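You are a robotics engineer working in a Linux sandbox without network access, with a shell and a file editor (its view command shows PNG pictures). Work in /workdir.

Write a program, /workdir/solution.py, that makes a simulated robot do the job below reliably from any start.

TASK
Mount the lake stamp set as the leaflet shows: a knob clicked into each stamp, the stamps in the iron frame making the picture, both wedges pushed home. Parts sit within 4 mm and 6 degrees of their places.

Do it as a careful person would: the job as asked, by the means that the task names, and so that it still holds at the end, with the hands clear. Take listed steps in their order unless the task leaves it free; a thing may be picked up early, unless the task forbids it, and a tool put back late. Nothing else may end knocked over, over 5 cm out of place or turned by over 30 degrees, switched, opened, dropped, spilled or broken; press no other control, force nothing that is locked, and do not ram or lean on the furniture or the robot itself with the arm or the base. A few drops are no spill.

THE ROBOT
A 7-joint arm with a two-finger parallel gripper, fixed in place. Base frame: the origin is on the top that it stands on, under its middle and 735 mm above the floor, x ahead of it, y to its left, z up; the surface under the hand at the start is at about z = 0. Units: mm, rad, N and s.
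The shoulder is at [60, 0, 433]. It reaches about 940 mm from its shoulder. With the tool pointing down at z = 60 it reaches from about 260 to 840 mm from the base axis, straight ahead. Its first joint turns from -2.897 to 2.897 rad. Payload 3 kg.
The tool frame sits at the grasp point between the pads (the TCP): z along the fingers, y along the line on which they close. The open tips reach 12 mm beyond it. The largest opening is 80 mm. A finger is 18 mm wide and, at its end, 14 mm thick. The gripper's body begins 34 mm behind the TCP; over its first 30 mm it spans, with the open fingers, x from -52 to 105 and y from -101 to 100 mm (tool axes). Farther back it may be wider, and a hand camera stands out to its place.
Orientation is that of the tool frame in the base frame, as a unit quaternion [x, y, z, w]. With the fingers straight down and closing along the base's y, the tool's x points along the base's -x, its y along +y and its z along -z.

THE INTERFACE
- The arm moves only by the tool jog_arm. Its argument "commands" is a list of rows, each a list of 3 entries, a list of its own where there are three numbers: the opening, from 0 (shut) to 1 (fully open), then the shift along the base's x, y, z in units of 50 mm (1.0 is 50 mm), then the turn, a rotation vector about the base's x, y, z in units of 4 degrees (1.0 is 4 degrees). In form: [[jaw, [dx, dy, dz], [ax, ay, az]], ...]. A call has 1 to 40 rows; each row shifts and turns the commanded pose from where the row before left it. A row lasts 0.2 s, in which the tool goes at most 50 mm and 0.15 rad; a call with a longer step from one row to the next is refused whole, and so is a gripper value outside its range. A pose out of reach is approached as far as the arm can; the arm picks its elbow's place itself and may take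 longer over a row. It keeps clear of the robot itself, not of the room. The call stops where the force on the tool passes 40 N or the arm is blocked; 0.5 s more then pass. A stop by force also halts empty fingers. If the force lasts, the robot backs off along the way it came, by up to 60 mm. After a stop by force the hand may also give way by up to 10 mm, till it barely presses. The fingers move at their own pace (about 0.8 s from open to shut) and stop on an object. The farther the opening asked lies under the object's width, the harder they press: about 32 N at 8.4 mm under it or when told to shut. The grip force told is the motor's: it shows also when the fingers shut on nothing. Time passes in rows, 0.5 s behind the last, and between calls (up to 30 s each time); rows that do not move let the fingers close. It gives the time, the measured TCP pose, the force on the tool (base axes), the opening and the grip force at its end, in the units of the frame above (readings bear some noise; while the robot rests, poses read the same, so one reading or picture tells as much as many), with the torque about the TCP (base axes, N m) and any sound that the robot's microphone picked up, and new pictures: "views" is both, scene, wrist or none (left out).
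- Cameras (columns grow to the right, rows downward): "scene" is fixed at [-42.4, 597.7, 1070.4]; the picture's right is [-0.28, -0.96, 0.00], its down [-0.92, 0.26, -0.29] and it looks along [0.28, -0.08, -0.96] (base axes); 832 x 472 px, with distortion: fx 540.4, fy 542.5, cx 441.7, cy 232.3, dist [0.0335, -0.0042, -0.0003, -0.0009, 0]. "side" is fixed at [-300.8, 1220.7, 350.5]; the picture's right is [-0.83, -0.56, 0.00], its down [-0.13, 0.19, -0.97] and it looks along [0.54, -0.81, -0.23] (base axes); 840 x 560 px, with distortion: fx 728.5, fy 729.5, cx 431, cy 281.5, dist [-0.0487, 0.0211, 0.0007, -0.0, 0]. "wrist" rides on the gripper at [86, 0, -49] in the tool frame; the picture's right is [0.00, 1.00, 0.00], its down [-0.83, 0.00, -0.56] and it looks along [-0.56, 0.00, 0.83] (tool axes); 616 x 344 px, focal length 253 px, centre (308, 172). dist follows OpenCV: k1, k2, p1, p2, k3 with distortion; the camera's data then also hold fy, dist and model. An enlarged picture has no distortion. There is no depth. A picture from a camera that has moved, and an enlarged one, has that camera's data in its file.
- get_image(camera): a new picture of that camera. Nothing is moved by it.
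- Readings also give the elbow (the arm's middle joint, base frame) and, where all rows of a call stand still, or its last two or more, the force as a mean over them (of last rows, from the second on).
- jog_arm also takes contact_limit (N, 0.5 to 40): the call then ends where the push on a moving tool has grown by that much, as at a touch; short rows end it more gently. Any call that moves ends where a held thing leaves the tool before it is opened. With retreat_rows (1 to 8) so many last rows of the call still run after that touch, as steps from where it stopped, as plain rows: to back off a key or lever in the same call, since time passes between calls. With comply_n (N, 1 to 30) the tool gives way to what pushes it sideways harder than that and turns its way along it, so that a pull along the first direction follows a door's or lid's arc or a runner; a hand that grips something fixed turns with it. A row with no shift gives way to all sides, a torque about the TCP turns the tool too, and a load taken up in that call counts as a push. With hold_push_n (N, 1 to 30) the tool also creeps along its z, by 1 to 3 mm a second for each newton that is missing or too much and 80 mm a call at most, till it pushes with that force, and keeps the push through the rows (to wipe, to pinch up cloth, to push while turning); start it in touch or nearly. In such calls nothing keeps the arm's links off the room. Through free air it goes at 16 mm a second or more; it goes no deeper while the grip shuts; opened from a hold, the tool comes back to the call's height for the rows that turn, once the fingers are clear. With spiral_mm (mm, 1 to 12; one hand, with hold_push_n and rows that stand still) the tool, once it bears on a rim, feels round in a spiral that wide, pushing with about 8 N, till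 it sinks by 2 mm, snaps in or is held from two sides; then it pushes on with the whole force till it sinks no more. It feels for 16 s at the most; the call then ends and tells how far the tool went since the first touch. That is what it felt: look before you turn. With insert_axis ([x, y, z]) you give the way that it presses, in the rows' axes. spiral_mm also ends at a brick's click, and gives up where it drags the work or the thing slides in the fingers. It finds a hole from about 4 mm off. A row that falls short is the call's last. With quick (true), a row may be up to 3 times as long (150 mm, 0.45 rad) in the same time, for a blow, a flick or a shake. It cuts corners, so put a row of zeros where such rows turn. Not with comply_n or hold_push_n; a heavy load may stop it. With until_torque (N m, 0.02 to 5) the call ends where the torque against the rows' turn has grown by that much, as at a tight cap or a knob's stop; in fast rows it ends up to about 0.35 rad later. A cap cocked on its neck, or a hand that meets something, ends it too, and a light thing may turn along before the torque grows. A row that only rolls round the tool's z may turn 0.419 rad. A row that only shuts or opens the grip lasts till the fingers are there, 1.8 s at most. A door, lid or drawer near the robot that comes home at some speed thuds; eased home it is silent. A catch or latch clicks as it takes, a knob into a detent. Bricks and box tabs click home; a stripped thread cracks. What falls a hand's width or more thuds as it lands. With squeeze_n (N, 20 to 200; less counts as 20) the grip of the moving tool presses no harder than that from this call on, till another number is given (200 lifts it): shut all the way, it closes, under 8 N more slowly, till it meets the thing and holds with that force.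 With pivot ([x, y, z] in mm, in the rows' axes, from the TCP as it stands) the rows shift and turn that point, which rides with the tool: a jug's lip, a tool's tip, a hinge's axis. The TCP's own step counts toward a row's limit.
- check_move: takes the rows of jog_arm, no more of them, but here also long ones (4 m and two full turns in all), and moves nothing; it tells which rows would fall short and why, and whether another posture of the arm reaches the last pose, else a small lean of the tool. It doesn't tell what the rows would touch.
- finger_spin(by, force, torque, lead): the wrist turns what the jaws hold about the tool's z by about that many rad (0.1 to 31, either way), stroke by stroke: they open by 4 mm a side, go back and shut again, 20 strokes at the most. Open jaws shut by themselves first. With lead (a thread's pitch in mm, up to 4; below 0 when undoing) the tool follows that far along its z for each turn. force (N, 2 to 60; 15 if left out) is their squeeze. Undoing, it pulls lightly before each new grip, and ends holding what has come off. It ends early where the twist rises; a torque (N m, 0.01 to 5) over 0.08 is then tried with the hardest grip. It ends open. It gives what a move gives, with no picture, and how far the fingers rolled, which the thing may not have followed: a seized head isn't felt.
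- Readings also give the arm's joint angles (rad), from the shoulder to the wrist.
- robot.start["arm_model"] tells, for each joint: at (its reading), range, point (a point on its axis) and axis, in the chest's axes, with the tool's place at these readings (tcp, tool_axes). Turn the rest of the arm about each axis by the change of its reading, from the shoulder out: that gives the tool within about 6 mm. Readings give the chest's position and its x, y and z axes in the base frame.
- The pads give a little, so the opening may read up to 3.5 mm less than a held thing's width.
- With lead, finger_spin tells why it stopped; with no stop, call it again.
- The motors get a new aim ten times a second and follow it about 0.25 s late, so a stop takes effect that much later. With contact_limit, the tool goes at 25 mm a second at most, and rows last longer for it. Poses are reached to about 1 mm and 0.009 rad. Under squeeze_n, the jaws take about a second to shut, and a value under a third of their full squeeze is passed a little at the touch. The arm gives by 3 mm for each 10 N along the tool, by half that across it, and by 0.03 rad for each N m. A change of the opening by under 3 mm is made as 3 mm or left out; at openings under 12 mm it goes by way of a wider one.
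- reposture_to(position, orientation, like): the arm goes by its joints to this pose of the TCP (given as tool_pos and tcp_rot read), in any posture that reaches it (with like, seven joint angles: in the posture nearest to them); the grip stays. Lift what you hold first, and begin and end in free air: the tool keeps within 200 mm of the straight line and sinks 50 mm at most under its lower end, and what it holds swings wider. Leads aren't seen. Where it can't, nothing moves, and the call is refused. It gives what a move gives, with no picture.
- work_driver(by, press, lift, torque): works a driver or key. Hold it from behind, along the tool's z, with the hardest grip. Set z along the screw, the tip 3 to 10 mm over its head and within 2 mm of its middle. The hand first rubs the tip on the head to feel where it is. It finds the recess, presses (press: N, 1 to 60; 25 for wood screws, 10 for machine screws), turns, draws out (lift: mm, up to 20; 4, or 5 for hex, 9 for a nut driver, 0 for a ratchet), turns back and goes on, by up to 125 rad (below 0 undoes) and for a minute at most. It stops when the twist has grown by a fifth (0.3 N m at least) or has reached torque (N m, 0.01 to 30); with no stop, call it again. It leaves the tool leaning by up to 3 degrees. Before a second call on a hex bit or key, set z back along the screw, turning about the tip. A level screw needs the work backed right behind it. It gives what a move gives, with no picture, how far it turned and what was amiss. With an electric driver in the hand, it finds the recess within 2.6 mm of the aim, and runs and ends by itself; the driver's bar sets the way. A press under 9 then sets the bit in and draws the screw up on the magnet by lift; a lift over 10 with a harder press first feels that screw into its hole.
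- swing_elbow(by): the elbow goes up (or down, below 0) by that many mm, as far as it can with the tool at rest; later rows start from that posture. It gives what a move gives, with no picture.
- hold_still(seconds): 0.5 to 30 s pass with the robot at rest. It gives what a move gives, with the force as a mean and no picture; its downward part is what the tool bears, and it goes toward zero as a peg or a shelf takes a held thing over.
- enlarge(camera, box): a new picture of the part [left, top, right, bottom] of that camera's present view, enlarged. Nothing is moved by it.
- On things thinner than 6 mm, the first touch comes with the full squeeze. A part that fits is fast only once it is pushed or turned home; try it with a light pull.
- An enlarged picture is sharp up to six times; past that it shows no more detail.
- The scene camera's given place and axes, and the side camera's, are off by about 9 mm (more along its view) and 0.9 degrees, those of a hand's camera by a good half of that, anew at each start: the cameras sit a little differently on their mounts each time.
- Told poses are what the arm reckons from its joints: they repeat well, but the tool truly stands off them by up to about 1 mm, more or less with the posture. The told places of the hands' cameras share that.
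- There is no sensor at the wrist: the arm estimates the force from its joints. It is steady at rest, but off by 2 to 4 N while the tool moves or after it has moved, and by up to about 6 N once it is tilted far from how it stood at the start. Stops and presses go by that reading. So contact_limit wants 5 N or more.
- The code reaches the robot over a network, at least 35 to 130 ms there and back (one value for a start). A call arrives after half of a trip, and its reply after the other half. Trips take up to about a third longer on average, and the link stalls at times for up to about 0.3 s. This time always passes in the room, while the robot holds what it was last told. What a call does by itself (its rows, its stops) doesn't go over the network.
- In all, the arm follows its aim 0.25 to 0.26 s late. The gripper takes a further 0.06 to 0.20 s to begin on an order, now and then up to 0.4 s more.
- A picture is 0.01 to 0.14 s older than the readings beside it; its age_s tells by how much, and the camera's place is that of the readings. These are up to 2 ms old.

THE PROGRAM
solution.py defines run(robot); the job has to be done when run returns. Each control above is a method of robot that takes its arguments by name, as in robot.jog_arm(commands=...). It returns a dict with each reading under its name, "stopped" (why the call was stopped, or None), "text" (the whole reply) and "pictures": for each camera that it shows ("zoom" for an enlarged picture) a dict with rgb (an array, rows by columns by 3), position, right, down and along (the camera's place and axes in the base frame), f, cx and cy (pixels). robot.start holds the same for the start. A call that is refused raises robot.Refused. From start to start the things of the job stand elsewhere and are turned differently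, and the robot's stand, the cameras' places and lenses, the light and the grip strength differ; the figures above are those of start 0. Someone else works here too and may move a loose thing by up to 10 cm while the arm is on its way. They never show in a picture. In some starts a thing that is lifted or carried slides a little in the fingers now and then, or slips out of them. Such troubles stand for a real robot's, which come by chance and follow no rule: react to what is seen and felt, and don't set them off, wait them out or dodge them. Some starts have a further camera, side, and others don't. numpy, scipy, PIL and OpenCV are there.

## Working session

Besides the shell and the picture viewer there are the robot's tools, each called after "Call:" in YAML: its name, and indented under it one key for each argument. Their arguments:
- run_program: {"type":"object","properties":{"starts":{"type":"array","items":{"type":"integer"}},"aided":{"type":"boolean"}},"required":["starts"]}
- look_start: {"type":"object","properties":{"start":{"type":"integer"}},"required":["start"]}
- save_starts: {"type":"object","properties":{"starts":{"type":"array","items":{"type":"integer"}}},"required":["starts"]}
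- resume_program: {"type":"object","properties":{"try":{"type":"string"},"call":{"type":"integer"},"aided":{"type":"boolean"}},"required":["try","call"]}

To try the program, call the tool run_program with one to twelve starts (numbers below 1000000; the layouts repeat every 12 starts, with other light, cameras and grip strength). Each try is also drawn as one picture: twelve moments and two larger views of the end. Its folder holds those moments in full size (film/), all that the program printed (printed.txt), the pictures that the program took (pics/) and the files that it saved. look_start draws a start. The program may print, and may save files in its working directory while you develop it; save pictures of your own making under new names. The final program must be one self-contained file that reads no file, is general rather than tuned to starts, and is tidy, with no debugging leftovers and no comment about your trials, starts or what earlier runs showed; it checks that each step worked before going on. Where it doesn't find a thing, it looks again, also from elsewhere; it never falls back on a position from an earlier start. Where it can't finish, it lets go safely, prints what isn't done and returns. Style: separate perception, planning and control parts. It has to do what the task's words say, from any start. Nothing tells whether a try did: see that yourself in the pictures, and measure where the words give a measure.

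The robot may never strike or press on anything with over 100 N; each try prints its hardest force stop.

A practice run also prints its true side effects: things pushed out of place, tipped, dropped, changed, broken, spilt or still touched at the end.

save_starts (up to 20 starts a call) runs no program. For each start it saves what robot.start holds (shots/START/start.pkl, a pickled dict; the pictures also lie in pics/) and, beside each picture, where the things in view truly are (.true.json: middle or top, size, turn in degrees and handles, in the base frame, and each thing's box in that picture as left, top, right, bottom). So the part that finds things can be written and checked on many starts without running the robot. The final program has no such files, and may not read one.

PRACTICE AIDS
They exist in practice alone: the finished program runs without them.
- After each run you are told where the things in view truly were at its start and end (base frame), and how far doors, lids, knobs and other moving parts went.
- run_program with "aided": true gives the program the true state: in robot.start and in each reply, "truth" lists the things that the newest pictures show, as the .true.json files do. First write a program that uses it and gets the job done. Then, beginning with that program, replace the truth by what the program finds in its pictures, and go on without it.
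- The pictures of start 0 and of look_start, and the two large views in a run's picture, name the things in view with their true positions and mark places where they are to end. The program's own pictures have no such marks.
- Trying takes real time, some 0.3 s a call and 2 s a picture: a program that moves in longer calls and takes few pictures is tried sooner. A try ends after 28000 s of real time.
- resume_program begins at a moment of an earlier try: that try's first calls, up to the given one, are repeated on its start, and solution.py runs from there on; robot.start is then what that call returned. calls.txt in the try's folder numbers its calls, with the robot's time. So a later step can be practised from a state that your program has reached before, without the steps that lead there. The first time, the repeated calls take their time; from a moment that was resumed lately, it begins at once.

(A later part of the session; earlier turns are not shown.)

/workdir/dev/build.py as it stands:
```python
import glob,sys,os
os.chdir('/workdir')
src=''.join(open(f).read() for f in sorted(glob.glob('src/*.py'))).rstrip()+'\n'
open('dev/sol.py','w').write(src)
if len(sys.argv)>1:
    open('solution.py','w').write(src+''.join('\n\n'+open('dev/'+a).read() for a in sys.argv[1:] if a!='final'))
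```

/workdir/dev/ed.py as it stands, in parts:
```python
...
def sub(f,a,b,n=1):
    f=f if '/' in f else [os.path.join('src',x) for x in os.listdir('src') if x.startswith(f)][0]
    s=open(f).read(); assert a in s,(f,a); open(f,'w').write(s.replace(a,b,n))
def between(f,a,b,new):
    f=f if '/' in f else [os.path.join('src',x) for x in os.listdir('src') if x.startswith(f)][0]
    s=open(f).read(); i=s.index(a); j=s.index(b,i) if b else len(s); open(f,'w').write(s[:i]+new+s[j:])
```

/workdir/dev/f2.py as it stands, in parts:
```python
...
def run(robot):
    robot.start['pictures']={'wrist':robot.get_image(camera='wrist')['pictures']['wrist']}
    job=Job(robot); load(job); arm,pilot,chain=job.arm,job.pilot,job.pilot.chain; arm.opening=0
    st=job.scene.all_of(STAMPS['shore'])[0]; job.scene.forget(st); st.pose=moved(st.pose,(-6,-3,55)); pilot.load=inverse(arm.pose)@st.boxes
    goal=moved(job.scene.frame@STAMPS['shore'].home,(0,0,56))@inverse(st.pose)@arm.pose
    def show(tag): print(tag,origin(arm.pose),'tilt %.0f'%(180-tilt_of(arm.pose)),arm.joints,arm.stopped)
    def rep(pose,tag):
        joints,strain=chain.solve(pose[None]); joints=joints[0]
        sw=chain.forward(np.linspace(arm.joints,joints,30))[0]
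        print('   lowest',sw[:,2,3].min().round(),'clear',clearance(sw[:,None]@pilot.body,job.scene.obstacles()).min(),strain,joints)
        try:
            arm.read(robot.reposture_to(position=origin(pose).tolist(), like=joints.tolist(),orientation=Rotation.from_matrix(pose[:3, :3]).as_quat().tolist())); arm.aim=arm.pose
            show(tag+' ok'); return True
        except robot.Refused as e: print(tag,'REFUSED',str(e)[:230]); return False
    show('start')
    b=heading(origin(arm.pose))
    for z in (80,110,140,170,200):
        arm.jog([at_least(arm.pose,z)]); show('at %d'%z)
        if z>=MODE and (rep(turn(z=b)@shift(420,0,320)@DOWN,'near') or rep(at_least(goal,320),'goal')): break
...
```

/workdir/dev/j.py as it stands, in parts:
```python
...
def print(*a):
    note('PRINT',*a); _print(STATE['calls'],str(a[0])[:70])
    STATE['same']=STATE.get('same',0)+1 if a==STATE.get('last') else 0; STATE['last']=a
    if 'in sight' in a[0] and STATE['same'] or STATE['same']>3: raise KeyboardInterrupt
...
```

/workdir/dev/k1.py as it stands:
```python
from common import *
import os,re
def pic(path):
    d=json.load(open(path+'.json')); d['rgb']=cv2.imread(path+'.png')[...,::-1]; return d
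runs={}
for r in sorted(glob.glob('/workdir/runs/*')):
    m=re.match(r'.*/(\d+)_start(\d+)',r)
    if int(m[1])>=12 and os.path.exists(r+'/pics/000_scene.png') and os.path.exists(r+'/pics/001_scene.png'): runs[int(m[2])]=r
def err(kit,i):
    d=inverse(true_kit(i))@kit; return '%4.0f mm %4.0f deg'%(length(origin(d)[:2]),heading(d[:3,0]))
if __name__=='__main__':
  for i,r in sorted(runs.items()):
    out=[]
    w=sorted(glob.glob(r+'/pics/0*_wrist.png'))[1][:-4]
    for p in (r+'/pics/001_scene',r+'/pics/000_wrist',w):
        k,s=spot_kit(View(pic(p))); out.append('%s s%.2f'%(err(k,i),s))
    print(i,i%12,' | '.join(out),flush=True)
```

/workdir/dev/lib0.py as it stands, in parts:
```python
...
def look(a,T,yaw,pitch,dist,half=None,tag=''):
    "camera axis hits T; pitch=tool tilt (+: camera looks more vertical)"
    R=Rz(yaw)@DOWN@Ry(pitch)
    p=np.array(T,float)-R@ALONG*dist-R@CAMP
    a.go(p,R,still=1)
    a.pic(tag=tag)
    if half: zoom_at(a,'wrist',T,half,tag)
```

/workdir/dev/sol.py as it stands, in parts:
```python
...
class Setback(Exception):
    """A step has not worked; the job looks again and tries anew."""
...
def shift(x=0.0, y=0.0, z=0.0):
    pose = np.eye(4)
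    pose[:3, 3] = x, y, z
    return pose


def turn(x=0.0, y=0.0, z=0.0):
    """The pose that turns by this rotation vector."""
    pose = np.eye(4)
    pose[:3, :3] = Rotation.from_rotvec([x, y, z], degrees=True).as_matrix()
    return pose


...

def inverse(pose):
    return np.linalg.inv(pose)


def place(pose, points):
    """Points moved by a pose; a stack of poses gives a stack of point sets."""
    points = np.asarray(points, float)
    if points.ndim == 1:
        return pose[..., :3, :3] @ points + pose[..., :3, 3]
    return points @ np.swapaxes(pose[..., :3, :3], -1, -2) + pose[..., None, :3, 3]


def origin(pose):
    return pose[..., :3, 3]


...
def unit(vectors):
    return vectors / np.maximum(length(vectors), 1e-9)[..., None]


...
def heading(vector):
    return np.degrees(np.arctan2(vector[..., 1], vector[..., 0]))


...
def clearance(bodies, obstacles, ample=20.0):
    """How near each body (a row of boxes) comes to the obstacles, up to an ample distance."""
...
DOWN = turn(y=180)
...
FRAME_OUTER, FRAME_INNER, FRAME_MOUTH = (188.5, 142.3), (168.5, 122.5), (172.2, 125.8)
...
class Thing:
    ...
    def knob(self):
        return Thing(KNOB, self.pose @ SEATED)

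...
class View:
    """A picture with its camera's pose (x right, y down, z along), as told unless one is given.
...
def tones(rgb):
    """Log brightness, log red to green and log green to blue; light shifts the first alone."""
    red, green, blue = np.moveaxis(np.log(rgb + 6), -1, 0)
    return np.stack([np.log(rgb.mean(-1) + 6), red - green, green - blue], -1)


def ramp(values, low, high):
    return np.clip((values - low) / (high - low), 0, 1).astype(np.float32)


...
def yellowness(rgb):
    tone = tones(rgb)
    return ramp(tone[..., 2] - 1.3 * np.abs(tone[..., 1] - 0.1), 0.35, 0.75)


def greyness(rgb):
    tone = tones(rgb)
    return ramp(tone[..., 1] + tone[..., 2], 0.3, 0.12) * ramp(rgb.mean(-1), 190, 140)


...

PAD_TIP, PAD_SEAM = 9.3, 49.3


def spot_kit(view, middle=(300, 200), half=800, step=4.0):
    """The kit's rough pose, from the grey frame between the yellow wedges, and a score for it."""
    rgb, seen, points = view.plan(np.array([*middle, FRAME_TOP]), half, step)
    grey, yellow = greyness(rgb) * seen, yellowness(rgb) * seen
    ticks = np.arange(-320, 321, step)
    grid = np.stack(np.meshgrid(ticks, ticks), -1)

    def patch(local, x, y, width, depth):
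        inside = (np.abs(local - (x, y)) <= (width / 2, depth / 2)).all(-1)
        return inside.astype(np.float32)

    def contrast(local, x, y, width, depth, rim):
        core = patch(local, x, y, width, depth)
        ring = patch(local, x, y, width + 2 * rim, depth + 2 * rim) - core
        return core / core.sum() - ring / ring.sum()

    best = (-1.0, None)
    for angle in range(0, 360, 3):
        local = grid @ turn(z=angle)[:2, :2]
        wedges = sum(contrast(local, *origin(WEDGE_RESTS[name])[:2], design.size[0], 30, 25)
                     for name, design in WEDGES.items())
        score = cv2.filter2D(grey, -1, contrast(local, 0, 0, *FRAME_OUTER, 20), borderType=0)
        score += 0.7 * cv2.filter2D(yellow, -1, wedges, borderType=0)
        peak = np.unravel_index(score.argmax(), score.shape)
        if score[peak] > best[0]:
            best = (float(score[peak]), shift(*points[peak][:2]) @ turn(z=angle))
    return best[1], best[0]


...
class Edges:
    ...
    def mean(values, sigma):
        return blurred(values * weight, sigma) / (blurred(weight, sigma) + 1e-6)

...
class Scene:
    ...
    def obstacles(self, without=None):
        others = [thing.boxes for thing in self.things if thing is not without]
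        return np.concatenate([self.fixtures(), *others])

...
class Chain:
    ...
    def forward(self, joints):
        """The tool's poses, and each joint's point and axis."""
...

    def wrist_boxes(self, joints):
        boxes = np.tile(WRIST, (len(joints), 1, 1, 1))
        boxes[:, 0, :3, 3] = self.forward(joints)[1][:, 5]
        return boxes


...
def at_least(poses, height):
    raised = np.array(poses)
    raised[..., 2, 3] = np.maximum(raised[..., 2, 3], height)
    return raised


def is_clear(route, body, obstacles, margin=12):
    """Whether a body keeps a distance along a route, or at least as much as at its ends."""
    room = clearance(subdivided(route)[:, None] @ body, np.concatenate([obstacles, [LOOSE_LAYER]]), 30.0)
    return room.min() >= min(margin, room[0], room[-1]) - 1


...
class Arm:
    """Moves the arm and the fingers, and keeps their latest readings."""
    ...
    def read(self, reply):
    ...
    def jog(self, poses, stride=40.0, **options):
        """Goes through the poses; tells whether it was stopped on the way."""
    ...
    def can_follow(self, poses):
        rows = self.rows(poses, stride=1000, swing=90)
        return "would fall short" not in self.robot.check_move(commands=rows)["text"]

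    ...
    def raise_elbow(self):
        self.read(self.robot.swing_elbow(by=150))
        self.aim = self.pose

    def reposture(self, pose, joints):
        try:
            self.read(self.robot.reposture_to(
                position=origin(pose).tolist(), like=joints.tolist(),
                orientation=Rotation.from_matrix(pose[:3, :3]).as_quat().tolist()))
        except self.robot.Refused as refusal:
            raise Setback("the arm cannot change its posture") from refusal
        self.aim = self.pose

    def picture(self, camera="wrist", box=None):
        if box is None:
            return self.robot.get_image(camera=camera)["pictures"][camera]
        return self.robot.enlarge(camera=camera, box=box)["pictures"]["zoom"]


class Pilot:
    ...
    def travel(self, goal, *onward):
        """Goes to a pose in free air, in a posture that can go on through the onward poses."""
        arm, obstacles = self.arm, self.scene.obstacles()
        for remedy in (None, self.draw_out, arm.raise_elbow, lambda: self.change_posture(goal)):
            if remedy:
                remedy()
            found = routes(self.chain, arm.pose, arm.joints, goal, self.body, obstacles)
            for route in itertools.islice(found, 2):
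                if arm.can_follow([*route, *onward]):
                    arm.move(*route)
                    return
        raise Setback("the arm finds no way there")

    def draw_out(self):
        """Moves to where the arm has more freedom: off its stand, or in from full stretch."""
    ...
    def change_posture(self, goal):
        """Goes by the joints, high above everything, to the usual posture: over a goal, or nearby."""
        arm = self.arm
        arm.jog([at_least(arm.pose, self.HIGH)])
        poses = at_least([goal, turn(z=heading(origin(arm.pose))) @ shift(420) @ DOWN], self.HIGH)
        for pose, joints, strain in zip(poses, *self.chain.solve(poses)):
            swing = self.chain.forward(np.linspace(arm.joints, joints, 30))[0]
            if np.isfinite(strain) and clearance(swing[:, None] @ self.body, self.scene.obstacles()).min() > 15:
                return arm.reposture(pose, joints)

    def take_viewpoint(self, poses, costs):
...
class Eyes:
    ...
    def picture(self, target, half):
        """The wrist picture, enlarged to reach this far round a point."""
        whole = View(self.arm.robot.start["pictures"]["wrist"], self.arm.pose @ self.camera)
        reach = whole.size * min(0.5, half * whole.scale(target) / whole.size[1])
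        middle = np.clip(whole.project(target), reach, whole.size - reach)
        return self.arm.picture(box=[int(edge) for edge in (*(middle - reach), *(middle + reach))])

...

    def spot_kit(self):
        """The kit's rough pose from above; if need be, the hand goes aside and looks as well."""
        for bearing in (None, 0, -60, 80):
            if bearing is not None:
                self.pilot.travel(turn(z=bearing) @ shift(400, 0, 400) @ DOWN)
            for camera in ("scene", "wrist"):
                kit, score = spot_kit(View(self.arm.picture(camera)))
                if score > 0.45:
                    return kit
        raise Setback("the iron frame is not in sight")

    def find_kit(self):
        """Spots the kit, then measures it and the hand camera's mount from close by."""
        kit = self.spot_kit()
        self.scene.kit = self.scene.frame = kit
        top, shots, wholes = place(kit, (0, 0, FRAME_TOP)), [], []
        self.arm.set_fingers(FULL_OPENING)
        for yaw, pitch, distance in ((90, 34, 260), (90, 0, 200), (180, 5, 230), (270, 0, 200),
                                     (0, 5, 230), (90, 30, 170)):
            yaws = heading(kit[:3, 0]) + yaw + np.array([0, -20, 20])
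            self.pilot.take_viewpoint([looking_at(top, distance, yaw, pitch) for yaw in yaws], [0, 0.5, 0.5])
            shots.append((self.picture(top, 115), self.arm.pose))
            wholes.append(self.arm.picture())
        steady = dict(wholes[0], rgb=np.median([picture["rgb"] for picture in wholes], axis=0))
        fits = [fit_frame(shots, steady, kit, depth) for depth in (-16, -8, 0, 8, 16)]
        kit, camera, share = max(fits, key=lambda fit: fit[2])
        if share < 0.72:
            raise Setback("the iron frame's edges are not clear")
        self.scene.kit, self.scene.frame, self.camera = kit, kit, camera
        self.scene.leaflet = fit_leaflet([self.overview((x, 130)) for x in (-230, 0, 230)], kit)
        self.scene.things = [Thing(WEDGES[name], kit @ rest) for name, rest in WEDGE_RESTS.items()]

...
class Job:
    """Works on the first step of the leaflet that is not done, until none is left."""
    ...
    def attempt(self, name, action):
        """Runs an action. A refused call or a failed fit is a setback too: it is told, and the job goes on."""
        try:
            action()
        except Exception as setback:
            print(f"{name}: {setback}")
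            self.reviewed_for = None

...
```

Call:
resume_program:
  try: "039_start100"
  call: 671
  aided: true

```text
start 100: the program ran to its end; ended at 1267 s after 12 calls; force stops 0; side effects: set shore is still touched; picture: runs/046_start100/film.png
truly, at the start (base frame, mm): treetop stamp middle [215.0, 755.0, 16.0], turned -90.0 degrees; cloud stamp middle [69.0, 761.0, 13.0], turned 123.0 degrees; bird stamp middle [152.0, 279.0, 16.0], turned -16.0 degrees; trunk stamp middle [389.0, 147.0, 16.0], turned -103.0 degrees; hillside stamp middle [155.0, 634.0, 16.0], turned -86.0 degrees; peak stamp middle [300.0, 691.0, 16.0], turned 12.0 degrees; ripple stamp middle [220.0, 210.0, 16.0], turned -180.0 degrees; shore stamp middle [71.0, 298.0, 14.0], turned -54.0 degrees; bay stamp middle [275.0, 791.0, 16.0], turned -71.0 degrees; short wedge middle [383.0, 265.0, 39.0], turned -90.0 degrees; long wedge middle [133.0, 480.0, 39.0], turned -90.0 degrees; stamp knob middle [236.0, 692.0, 13.0], turned -100.0 degrees; stamp knob middle [261.0, 597.0, 13.0], turned 18.0 degrees; stamp knob middle [346.0, 752.0, 13.0], turned -85.0 degrees; stamp knob middle [365.0, 532.0, 13.0], turned -68.0 degrees; stamp knob middle [351.0, 708.0, 13.0], turned -49.0 degrees
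truly, at the end (base frame, mm): treetop stamp middle [298.0, 533.0, 21.0], turned -90.0 degrees; cloud stamp middle [298.0, 481.0, 21.0], turned -89.0 degrees; bird stamp middle [299.0, 431.0, 21.0], turned -90.0 degrees; trunk stamp middle [257.0, 540.0, 21.0], turned -91.0 degrees; hillside stamp middle [258.0, 479.0, 21.0], turned -90.0 degrees; peak stamp middle [257.0, 423.0, 21.0], turned -90.0 degrees; ripple stamp middle [217.0, 542.0, 21.0], turned -90.0 degrees; shore stamp middle [66.0, 295.0, 188.0], turned -55.0 degrees; bay stamp middle [275.0, 791.0, 16.0], turned -71.0 degrees; short wedge middle [383.0, 265.0, 39.0], turned -90.0 degrees; long wedge middle [133.0, 480.0, 39.0], turned -90.0 degrees; stamp knob middle [299.0, 431.0, 42.0], turned -15.0 degrees; stamp knob middle [298.0, 533.0, 42.0], turned -16.0 degrees; stamp knob middle [346.0, 752.0, 14.0], turned -86.0 degrees; stamp knob middle [257.0, 540.0, 42.0], turned 167.0 degrees; stamp knob middle [351.0, 708.0, 14.0], turned -49.0 degrees
start [ 49.6 314.2  80.6] tilt 7 [ 2.22  0.67 -0.73  2.56 -1.75 -0.3  -1.97] None
at 80 [ 49.9 314.2  80.6] tilt 7 [ 2.22  0.67 -0.73  2.56 -1.75 -0.3  -1.97] None
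at 110 [ 50.4 314.  109.9] tilt 8 [ 2.21  0.59 -0.69  2.46 -2.29 -0.31 -1.41] None
at 140 [ 50.5 313.9 139.9] tilt 7 [ 2.24  0.51 -0.67  2.43 -2.61 -0.35 -1.06] None
   lowest 140.0 clear 20.0 [0.01] [ 1.56 -0.22 -0.    2.64  0.    0.73  0.14]
near REFUSED it found no way there; nothing moved
   lowest 138.0 clear 20.0 [0.4] [ 1.27  0.11  0.    2.24  0.01  0.8  -3.44]
goal REFUSED it found no way there; nothing moved
at 170 [ 50.8 314.1 170.2] tilt 7 [ 2.35  0.45 -0.78  2.44 -2.68 -0.42 -0.99] None
   lowest 168.0 clear 20.0 [0.01] [ 1.56 -0.22 -0.    2.64  0.    0.73  0.14]
near REFUSED it found no way there; nothing moved
   lowest 166.0 clear 20.0 [0.4] [ 1.27  0.11  0.    2.24  0.01  0.8  -3.44]
goal REFUSED it found no way there; nothing moved
at 200 [ 51.3 313.5 199.9] tilt 7 [ 2.47  0.39 -0.89  2.44 -2.77 -0.48 -0.91] None
   lowest 195.0 clear 20.0 [0.01] [ 1.56 -0.22 -0.    2.64  0.    0.73  0.14]
near REFUSED it found no way there; nothing moved
   lowest 193.0 clear 20.0 [0.4] [ 1.27  0.11  0.    2.24  0.01  0.8  -3.44]
goal REFUSED it found no way there; nothing moved
```

```bash
cd /workdir/dev; python3 - <<'E'
s=open('f2.py').read()
a=s.index("    b=heading(origin(arm.pose))\n    for z"); 
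s=s[:a]+'''    if MODE==1: pilot.draw_out(); show('drawn')
    arm.jog([at_least(arm.pose,150)]); show('up')
    for _ in range(10):
        joints=arm.joints.copy()
        if abs(joints[4])<0.5: break
        roll=np.copysign(0.6,joints[4]); joints[4]-=roll; joints[6]+=roll; joints[5]=-0.4
        pose=chain.forward(joints[None])[0][0]; pose[:3,3]=origin(arm.pose)
        print('  clear',is_clear(np.array([arm.pose,pose]),pilot.body,job.scene.obstacles()),arm.can_follow([pose]))
        arm.jog([pose]); arm.aim=arm.pose; show('roll')
    try: pilot.travel(goal)
    except Setback as e: print(e)
    show('end')
MODE=0
'''
open('f2.py','w').write(s)
E
python3 build.py embed.py f2.py
```

```text
(no output)
```

Call:
resume_program:
  try: "039_start100"
  call: 671
  aided: true

```text
start 100: the program ran to its end; ended at 1290 s after 35 calls; force stops 0; side effects: set shore is still touched; picture: runs/047_start100/film.png
truly, at the start (base frame, mm): treetop stamp middle [215.0, 755.0, 16.0], turned -90.0 degrees; cloud stamp middle [69.0, 761.0, 13.0], turned 123.0 degrees; bird stamp middle [152.0, 279.0, 16.0], turned -16.0 degrees; trunk stamp middle [389.0, 147.0, 16.0], turned -103.0 degrees; hillside stamp middle [155.0, 634.0, 16.0], turned -86.0 degrees; peak stamp middle [300.0, 691.0, 16.0], turned 12.0 degrees; ripple stamp middle [220.0, 210.0, 16.0], turned -180.0 degrees; shore stamp middle [71.0, 298.0, 14.0], turned -54.0 degrees; bay stamp middle [275.0, 791.0, 16.0], turned -71.0 degrees; short wedge middle [383.0, 265.0, 39.0], turned -90.0 degrees; long wedge middle [133.0, 480.0, 39.0], turned -90.0 degrees; stamp knob middle [236.0, 692.0, 13.0], turned -100.0 degrees; stamp knob middle [261.0, 597.0, 13.0], turned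 18.0 degrees; stamp knob middle [346.0, 752.0, 13.0], turned -85.0 degrees; stamp knob middle [365.0, 532.0, 13.0], turned -68.0 degrees; stamp knob middle [351.0, 708.0, 13.0], turned -49.0 degrees
truly, at the end (base frame, mm): treetop stamp middle [298.0, 533.0, 21.0], turned -90.0 degrees; cloud stamp middle [298.0, 481.0, 21.0], turned -89.0 degrees; bird stamp middle [299.0, 431.0, 21.0], turned -90.0 degrees; trunk stamp middle [257.0, 540.0, 21.0], turned -91.0 degrees; hillside stamp middle [258.0, 479.0, 21.0], turned -90.0 degrees; peak stamp middle [257.0, 423.0, 21.0], turned -90.0 degrees; ripple stamp middle [217.0, 542.0, 21.0], turned -90.0 degrees; shore stamp middle [218.0, 486.0, 77.0], turned -91.0 degrees; bay stamp middle [275.0, 791.0, 16.0], turned -71.0 degrees; short wedge middle [383.0, 265.0, 39.0], turned -90.0 degrees; long wedge middle [133.0, 480.0, 39.0], turned -90.0 degrees; stamp knob middle [299.0, 431.0, 42.0], turned -15.0 degrees; stamp knob middle [298.0, 533.0, 42.0], turned -16.0 degrees; stamp knob middle [346.0, 752.0, 14.0], turned -86.0 degrees; stamp knob middle [257.0, 540.0, 42.0], turned 167.0 degrees; stamp knob middle [351.0, 708.0, 14.0], turned -49.0 degrees
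start [ 49.6 314.2  80.6] tilt 7 [ 2.22  0.67 -0.73  2.56 -1.75 -0.3  -1.97] None
up [ 49.8 314.  150.3] tilt 7 [ 2.26  0.48 -0.68  2.43 -2.67 -0.37 -1.  ] None
  clear True True
roll [ 49.6 313.9 151.3] tilt 7 [ 1.54  0.32 -0.15  2.56 -2.5  -0.21 -1.47] None
  clear True True
roll [ 50.1 313.7 151. ] tilt 21 [ 0.54  0.48  0.62  2.58 -2.52 -0.15 -1.78] None
  clear True True
roll [ 50.5 313.8 150.8] tilt 37 [ 0.16  0.79  0.79  2.53 -2.67 -0.2  -1.95] None
  clear True True
roll [ 50.1 314.  151. ] tilt 52 [-0.08  1.09  0.81  2.5  -2.81 -0.23 -2.09] None
  clear True True
roll [ 50.1 314.1 151. ] tilt 65 [-0.27  1.36  0.77  2.46 -2.88 -0.28 -2.28] None
  clear True False
roll [ 50.3 314.2 150.7] tilt 71 [-0.39  1.49  0.72  2.46 -2.88 -0.28 -2.43] None
  clear True False
roll [ 50.1 314.1 150.7] tilt 71 [-0.39  1.49  0.72  2.46 -2.88 -0.28 -2.43] None
  clear True False
roll [ 50.1 314.1 150.7] tilt 71 [-0.39  1.49  0.72  2.46 -2.88 -0.28 -2.43] None
  clear True False
roll [ 50.1 314.1 150.7] tilt 71 [-0.39  1.49  0.72  2.46 -2.88 -0.28 -2.43] None
  clear True False
roll [ 50.1 314.1 150.7] tilt 71 [-0.39  1.49  0.72  2.46 -2.88 -0.28 -2.43] None
end [218.1 509.   91.3] tilt 0 [ 1.2   0.63  0.05  2.21 -0.09  0.31 -3.38] None
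```

```bash
cd /workdir/dev; python3 - <<'E'
s=open('f2.py').read()
a=s.index("    if MODE==1"); 
s=s[:a]+'''    pilot.draw_out(); show('drawn'); arm.raise_elbow(); show('elbow')
    b=heading(origin(arm.pose)); side=place(turn(z=b),(0,1,0))
    for k in range(4):
        pose=shift(*origin(arm.pose))@turn(*-15*side)@shift(*-origin(arm.pose))@arm.pose
        arm.jog([pose]); arm.aim=arm.pose; show('lean')
        arm.jog([at_least(arm.pose,250)]); arm.aim=arm.pose; show('up')
        if rep(turn(z=b)@shift(420,0,320)@DOWN,'near') or rep(at_least(goal,320),'goal'): break
    show('end')
'''
open('f2.py','w').write(s)
E
python3 build.py embed.py f2.py
```

```text
(no output)
```

Call:
resume_program:
  try: "039_start100"
  call: 671
  aided: true

```text
start 100: the program ran to its end; ended at 1277 s after 16 calls; force stops 0; side effects: set shore is still touched; picture: runs/048_start100/film.png
truly, at the start (base frame, mm): treetop stamp middle [215.0, 755.0, 16.0], turned -90.0 degrees; cloud stamp middle [69.0, 761.0, 13.0], turned 123.0 degrees; bird stamp middle [152.0, 279.0, 16.0], turned -16.0 degrees; trunk stamp middle [389.0, 147.0, 16.0], turned -103.0 degrees; hillside stamp middle [155.0, 634.0, 16.0], turned -86.0 degrees; peak stamp middle [300.0, 691.0, 16.0], turned 12.0 degrees; ripple stamp middle [220.0, 210.0, 16.0], turned -180.0 degrees; shore stamp middle [71.0, 298.0, 14.0], turned -54.0 degrees; bay stamp middle [275.0, 791.0, 16.0], turned -71.0 degrees; short wedge middle [383.0, 265.0, 39.0], turned -90.0 degrees; long wedge middle [133.0, 480.0, 39.0], turned -90.0 degrees; stamp knob middle [236.0, 692.0, 13.0], turned -100.0 degrees; stamp knob middle [261.0, 597.0, 13.0], turned 18.0 degrees; stamp knob middle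 [346.0, 752.0, 13.0], turned -85.0 degrees; stamp knob middle [365.0, 532.0, 13.0], turned -68.0 degrees; stamp knob middle [351.0, 708.0, 13.0], turned -49.0 degrees
truly, at the end (base frame, mm): treetop stamp middle [298.0, 533.0, 21.0], turned -90.0 degrees; cloud stamp middle [298.0, 481.0, 21.0], turned -89.0 degrees; bird stamp middle [299.0, 431.0, 21.0], turned -90.0 degrees; trunk stamp middle [257.0, 540.0, 21.0], turned -91.0 degrees; hillside stamp middle [258.0, 479.0, 21.0], turned -90.0 degrees; peak stamp middle [257.0, 423.0, 21.0], turned -90.0 degrees; ripple stamp middle [217.0, 542.0, 21.0], turned -90.0 degrees; shore stamp middle [69.0, 437.0, 306.0], turned 81.0 degrees; bay stamp middle [275.0, 791.0, 16.0], turned -71.0 degrees; short wedge middle [383.0, 265.0, 39.0], turned -90.0 degrees; long wedge middle [133.0, 480.0, 39.0], turned -90.0 degrees; stamp knob middle [299.0, 431.0, 42.0], turned -15.0 degrees; stamp knob middle [298.0, 533.0, 42.0], turned -16.0 degrees; stamp knob middle [346.0, 752.0, 14.0], turned -86.0 degrees; stamp knob middle [257.0, 540.0, 42.0], turned 167.0 degrees; stamp knob middle [351.0, 708.0, 14.0], turned -49.0 degrees
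start [ 49.6 314.2  80.6] tilt 7 [ 2.22  0.67 -0.73  2.56 -1.75 -0.3  -1.97] None
drawn [ 70.2 442.8 121.1] tilt 7 [ 2.08  0.81 -0.62  1.95 -2.56 -0.58 -1.08] None
elbow [ 70.2 442.6 121.1] tilt 7 [ 1.99  0.77 -0.5   1.93 -2.73 -0.55 -0.93] None
lean [ 70.1 442.7 121.2] tilt 18 [ 2.02  0.61 -0.48  2.16 -2.71 -0.19 -0.93] None
up [ 70.3 442.8 249.6] tilt 18 [ 2.45  0.44 -0.96  2.19 -2.73 -0.47 -0.94] None
   lowest 244.0 clear 20.0 [0.01] [ 1.56 -0.22 -0.    2.64  0.    0.73  0.14]
near REFUSED it found no way there; nothing moved
   lowest 245.0 clear 20.0 [0.4] [ 1.27  0.11  0.    2.24  0.01  0.8  -3.44]
goal REFUSED it found no way there; nothing moved
lean [ 70.2 442.9 249.7] tilt 32 [ 2.73  0.32 -1.17  2.39 -2.79 -0.12 -0.83] None
up [ 70.4 442.8 249.6] tilt 32 [ 2.73  0.31 -1.2   2.4  -2.68 -0.12 -0.97] None
   lowest 245.0 clear 20.0 [0.01] [ 1.56 -0.22 -0.    2.64  0.    0.73  0.14]
near REFUSED it found no way there; nothing moved
   lowest 248.0 clear 20.0 [0.4] [ 1.27  0.11  0.    2.24  0.01  0.8  -3.44]
goal REFUSED it found no way there; nothing moved
lean [ 70.4 442.6 250. ] tilt 46 [ 2.79  0.03 -1.24  2.63 -2.5   0.34 -1.27] None
up [ 70.2 442.7 250. ] tilt 46 [ 2.79  0.03 -1.24  2.62 -2.5   0.34 -1.27] None
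   lowest 250.0 clear 20.0 [0.01] [ 1.56 -0.22 -0.    2.64  0.    0.73  0.14]
near ok [ 65.7 414.8 319.8] tilt 0 [ 1.52 -0.22  0.04  2.64  0.02  0.73  0.13] None
end [ 65.7 414.8 319.8] tilt 0 [ 1.52 -0.22  0.04  2.64  0.02  0.73  0.13] None
```

```bash
cd /workdir/dev; cat ed.py; cat > _e.py <<'E'
from ed import *
sub('20_','''def greyness(rgb):
    tone = tones(rgb)
    return ramp(tone[..., 1] + tone[..., 2], 0.3, 0.12) * ramp(rgb.mean(-1), 190, 140)
''','''def greyness(rgb, cast):
    """How much each pixel is dark grey, in a picture that is warmer than it should be by the cast."""
    tone = tones(rgb)
    return ramp(tone[..., 1] + tone[..., 2] - cast, 0.3, 0.12) * ramp(rgb.mean(-1), 190, 140)
''')
sub('21_','''PAD_TIP, PAD_SEAM = 9.3, 49.3
''','''PAD_TIP, PAD_SEAM = 9.3, 49.3
FAIR_SPOT, SURE_SPOT = 0.7, 1.05  # scores for the kit; the frame without its wedges gives 1 at most
''')
sub('21_','''    grey, yellow = greyness(rgb) * seen, yellowness(rgb) * seen
''','''    greys, yellow = [greyness(rgb, cast) * seen for cast in (-0.17, -0.05, 0.07)], yellowness(rgb) * seen
''')
sub('21_','''        score = cv2.filter2D(grey, -1, contrast(local, 0, 0, *FRAME_OUTER, 20), borderType=0)
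''','''        frame = contrast(local, 0, 0, *FRAME_OUTER, 20)
        score = np.max([cv2.filter2D(grey, -1, frame, borderType=0) for grey in greys], axis=0)
''')
between('64_','    def spot_kit(self):','    def find_kit(self):','''    def spot_kit(self):
        """The kit's rough pose from above; while it is unsure, the hand goes elsewhere for another look."""
        self.scene.kit, spots = None, []
        for bearing in (None, 0, 60, -60):
            if bearing is not None:
                self.arm.jog([at_least(self.arm.pose, self.pilot.HIGH)])
                self.pilot.travel(turn(z=bearing) @ shift(400, 0, 400) @ DOWN)
            spots += [spot_kit(View(self.arm.picture(camera))) for camera in ("scene", "wrist")]
            kit, score = max(spots, key=lambda spot: spot[1])
            if score > SURE_SPOT:
                break
        if score < FAIR_SPOT:
            raise Setback("the iron frame is not in sight")
        return kit

''')
between('60_','    def reposture(self, pose, joints):','    def picture(self','''    def reposture(self, pose, joints):
        """Goes to a pose by the joints; tells whether the arm has found a way."""
        try:
            self.read(self.robot.reposture_to(
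                position=origin(pose).tolist(), like=joints.tolist(),
                orientation=Rotation.from_matrix(pose[:3, :3]).as_quat().tolist()))
        except self.robot.Refused:
            return False
        self.aim = self.pose
        return True

''')
sub('62_','''        arm, obstacles = self.arm, self.scene.obstacles()
        for remedy''','''        arm, obstacles = self.arm, self.scene.obstacles()
        if self.chain.is_overturned(arm.joints):
            self.right_wrist(goal)
        for remedy''')
sub('62_','''            if np.isfinite(strain) and clearance(swing[:, None] @ self.body, self.scene.obstacles()).min() > 15:
                return arm.reposture(pose, joints)
''','''            room = clearance(swing[:, None] @ self.body, self.scene.obstacles()).min()
            if np.isfinite(strain) and room > 15 and arm.reposture(pose, joints):
                return

    def right_wrist(self, goal):
        """Leans the hand outwards, from where a wrist that has turned over can change its posture."""
        self.draw_out()
        start = self.arm.pose
        outwards = unit(1.3 * unit(origin(start) * (1, 1, 0)) - (0, 0, 1))
        twist = unit(np.cross(start[:3, 2], outwards)) * np.degrees(np.arccos(start[:3, 2] @ outwards))
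        leaning = at_least(shift(*origin(start)) @ turn(*twist) @ shift(*-origin(start)) @ start, self.HIGH)
        if is_clear(np.array([start, leaning]), self.body, self.scene.obstacles()):
            self.arm.jog([leaning])
            self.change_posture(goal)
''')
sub('40_','''    def wrist_boxes(self, joints):''','''    def is_overturned(self, joints):
        """Whether the wrist is rolled over and bent backwards, where it soon meets its limit."""
        return abs(joints[4]) > np.pi / 2 and joints[5] < 0

    def wrist_boxes(self, joints):''')
E
python3 _e.py; python3 - <<'E'
s=open('f2.py').read()
a=s.index("    pilot.draw_out(); show('drawn'); arm.raise_elbow()"); 
s=s[:a]+'''    j=Arm.jog
    def jog(s,*a,**k):
        r=j(s,*a,**k); show('jog'); return r
    Arm.jog=jog
    try: pilot.travel(goal)
    except Setback as e: print(e)
    show('end')
'''
open('f2.py','w').write(s)
E
python3 build.py embed.py f2.py; grep -n "shift(\*origin(.*turn(\*" ../src/*.py
```

```text
import os; os.chdir('/workdir')
def sub(f,a,b,n=1):
    f=f if '/' in f else [os.path.join('src',x) for x in os.listdir('src') if x.startswith(f)][0]
    s=open(f).read(); assert a in s,(f,a); open(f,'w').write(s.replace(a,b,n))
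def between(f,a,b,new):
    f=f if '/' in f else [os.path.join('src',x) for x in os.listdir('src') if x.startswith(f)][0]
    s=open(f).read(); i=s.index(a); j=s.index(b,i) if b else len(s); open(f,'w').write(s[:i]+new+s[j:])
../src/44_grasps.py:126:    return shift(*origin(tool)) @ turn(*twist) @ shift(*-origin(tool)) @ knob.pose
../src/62_pilot.py:57:        leaning = at_least(shift(*origin(start)) @ turn(*twist) @ shift(*-origin(start)) @ start, self.HIGH)
```

Call:
resume_program:
  try: "039_start100"
  call: 671
  aided: true

```text
start 100: the program ran to its end; ended at 1273 s after 9 calls; force stops 0; side effects: set shore is still touched; picture: runs/049_start100/film.png
truly, at the start (base frame, mm): treetop stamp middle [215.0, 755.0, 16.0], turned -90.0 degrees; cloud stamp middle [69.0, 761.0, 13.0], turned 123.0 degrees; bird stamp middle [152.0, 279.0, 16.0], turned -16.0 degrees; trunk stamp middle [389.0, 147.0, 16.0], turned -103.0 degrees; hillside stamp middle [155.0, 634.0, 16.0], turned -86.0 degrees; peak stamp middle [300.0, 691.0, 16.0], turned 12.0 degrees; ripple stamp middle [220.0, 210.0, 16.0], turned -180.0 degrees; shore stamp middle [71.0, 298.0, 14.0], turned -54.0 degrees; bay stamp middle [275.0, 791.0, 16.0], turned -71.0 degrees; short wedge middle [383.0, 265.0, 39.0], turned -90.0 degrees; long wedge middle [133.0, 480.0, 39.0], turned -90.0 degrees; stamp knob middle [236.0, 692.0, 13.0], turned -100.0 degrees; stamp knob middle [261.0, 597.0, 13.0], turned 18.0 degrees; stamp knob middle [346.0, 752.0, 13.0], turned -85.0 degrees; stamp knob middle [365.0, 532.0, 13.0], turned -68.0 degrees; stamp knob middle [351.0, 708.0, 13.0], turned -49.0 degrees
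truly, at the end (base frame, mm): treetop stamp middle [298.0, 533.0, 21.0], turned -90.0 degrees; cloud stamp middle [298.0, 481.0, 21.0], turned -89.0 degrees; bird stamp middle [299.0, 431.0, 21.0], turned -90.0 degrees; trunk stamp middle [257.0, 540.0, 21.0], turned -91.0 degrees; hillside stamp middle [258.0, 479.0, 21.0], turned -90.0 degrees; peak stamp middle [257.0, 423.0, 21.0], turned -90.0 degrees; ripple stamp middle [217.0, 542.0, 21.0], turned -90.0 degrees; shore stamp middle [217.0, 487.0, 76.0], turned -91.0 degrees; bay stamp middle [275.0, 791.0, 16.0], turned -71.0 degrees; short wedge middle [383.0, 265.0, 39.0], turned -90.0 degrees; long wedge middle [133.0, 480.0, 39.0], turned -90.0 degrees; stamp knob middle [299.0, 431.0, 42.0], turned -15.0 degrees; stamp knob middle [298.0, 533.0, 42.0], turned -16.0 degrees; stamp knob middle [346.0, 752.0, 14.0], turned -86.0 degrees; stamp knob middle [257.0, 540.0, 42.0], turned 167.0 degrees; stamp knob middle [351.0, 708.0, 14.0], turned -49.0 degrees
start [ 49.6 314.2  80.6] tilt 7 [ 2.22  0.67 -0.73  2.56 -1.75 -0.3  -1.97] None
jog [ 70.2 442.8 121.1] tilt 7 [ 2.08  0.81 -0.62  1.95 -2.56 -0.58 -1.08] None
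jog [ 70.5 442.2 320.3] tilt 53 [ 2.32 -0.3  -0.87  2.7  -2.56  0.35 -1.54] None
jog [ 70.5 442.3 320.1] tilt 52 [ 2.32 -0.3  -0.87  2.7  -2.56  0.35 -1.54] None
jog [217.7 509.8  90. ] tilt 1 [ 1.2   0.63  0.06  2.21 -0.07  0.3  -3.38] None
end [217.7 509.8  90. ] tilt 1 [ 1.2   0.63  0.06  2.21 -0.07  0.3  -3.38] None
```

```bash
cd /workdir/dev; cat > _e.py <<'E'
from ed import *
sub('00_','''def inverse(pose):''','''def turned(pose, twist, pivot):
    """The pose turned about a point by a rotation vector in the base's axes."""
    return shift(*pivot) @ turn(*twist) @ shift(*-pivot) @ pose


def inverse(pose):''')
sub('44_','''    return shift(*origin(tool)) @ turn(*twist) @ shift(*-origin(tool)) @ knob.pose''','''    return turned(knob.pose, twist, origin(tool))''')
sub('62_','''at_least(shift(*origin(start)) @ turn(*twist) @ shift(*-origin(start)) @ start, self.HIGH)''','''at_least(turned(start, twist, origin(start)), self.HIGH)''')
E
python3 _e.py; python3 build.py; cat > k3.py <<'E'
from k1 import *
cv2.setNumThreads(1)
part=int(sys.argv[1])
for n,(i,r) in enumerate(sorted(runs.items())):
    if n%2!=part: continue
    sp=[spot_kit(View(pic(p))) for p in (r+'/pics/001_scene',r+'/pics/000_wrist')]
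    k,s=max(sp,key=lambda x:x[1])
    print(i,err(k,i),'%.2f'%s,'SURE' if s>SURE_SPOT else 'again',' | '.join('%s s%.2f'%(err(k,i),s) for k,s in sp),flush=True)
E
time (python3 k3.py 0 > k20.txt & python3 k3.py 1 > k21.txt; wait); cat k20.txt k21.txt | sort -k6,6n | head -12; echo; cat k20.txt k21.txt | sort -k2,2nr | head -5;  cat k20.txt k21.txt | awk '{print $4}' | sort | uniq -c
```

```text
105   21 mm   -6 deg 0.97 again   43 mm   99 deg s0.59 |   21 mm   -6 deg s0.97
10    6 mm   -0 deg 1.23 SURE   22 mm   -0 deg s1.20 |    6 mm   -0 deg s1.23
90    9 mm   -0 deg 1.26 SURE   16 mm    3 deg s1.21 |    9 mm   -0 deg s1.26
81   32 mm   -0 deg 1.27 SURE   32 mm   -0 deg s1.27 |    8 mm   -0 deg s1.26
61    7 mm   -0 deg 1.29 SURE    8 mm   -0 deg s0.73 |    7 mm   -0 deg s1.29
48    4 mm   -0 deg 1.30 SURE    4 mm   -0 deg s1.30 |   10 mm   -0 deg s0.69
49    6 mm   -0 deg 1.30 SURE   31 mm   -0 deg s0.89 |    6 mm   -0 deg s1.30
58    9 mm   -0 deg 1.30 SURE   37 mm   -0 deg s1.03 |    9 mm   -0 deg s1.30
80    3 mm   -0 deg 1.30 SURE   29 mm   -0 deg s1.19 |    3 mm   -0 deg s1.30
22    6 mm   -0 deg 1.31 SURE   24 mm   -0 deg s0.99 |    6 mm   -0 deg s1.31
66   12 mm   -0 deg 1.31 SURE   12 mm   -0 deg s1.31 |    5 mm    3 deg s0.99
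71    1 mm   -0 deg 1.31 SURE   24 mm   -0 deg s1.05 |    1 mm   -0 deg s1.31

81   32 mm   -0 deg 1.27 SURE   32 mm   -0 deg s1.27 |    8 mm   -0 deg s1.26
63   29 mm   -0 deg 1.47 SURE   29 mm   -0 deg s1.47 |  310 mm    3 deg s0.50
17   27 mm   -0 deg 1.49 SURE   27 mm   -0 deg s1.49 |   13 mm   -0 deg s1.26
84   27 mm   -0 deg 1.42 SURE   27 mm   -0 deg s1.42 |   21 mm   -0 deg s1.39
47   25 mm    3 deg 1.45 SURE   25 mm    3 deg s1.45 |    9 mm   -3 deg s1.16
     74 -0
      1 -6
     13 3
real	4m30.045s
user	8m54.267s
sys	0m1.235s
```

```bash
cd /workdir/dev; cat > f3.py <<'E'
np.set_printoptions(precision=1,suppress=True,linewidth=200)
_sk=spot_kit
def spot_kit(v):
    k,s=_sk(v); print('  %.2f'%s,origin(k)[:2],round(heading(k[:3,0])),end=';'); return k,s
def run(robot):
    global SURE_SPOT
    job=Job(robot)
    job.attempt('a',job.eyes.find_kit); print('KIT',origin(job.scene.kit),heading(job.scene.kit[:3,0]).round(1))
    SURE_SPOT=9; job.scene.leaflet=None
    job.attempt('b',job.eyes.find_kit); print('KIT',origin(job.scene.kit),heading(job.scene.kit[:3,0]).round(1))
E
python3 build.py f3.py
```

```text
(no output)
```

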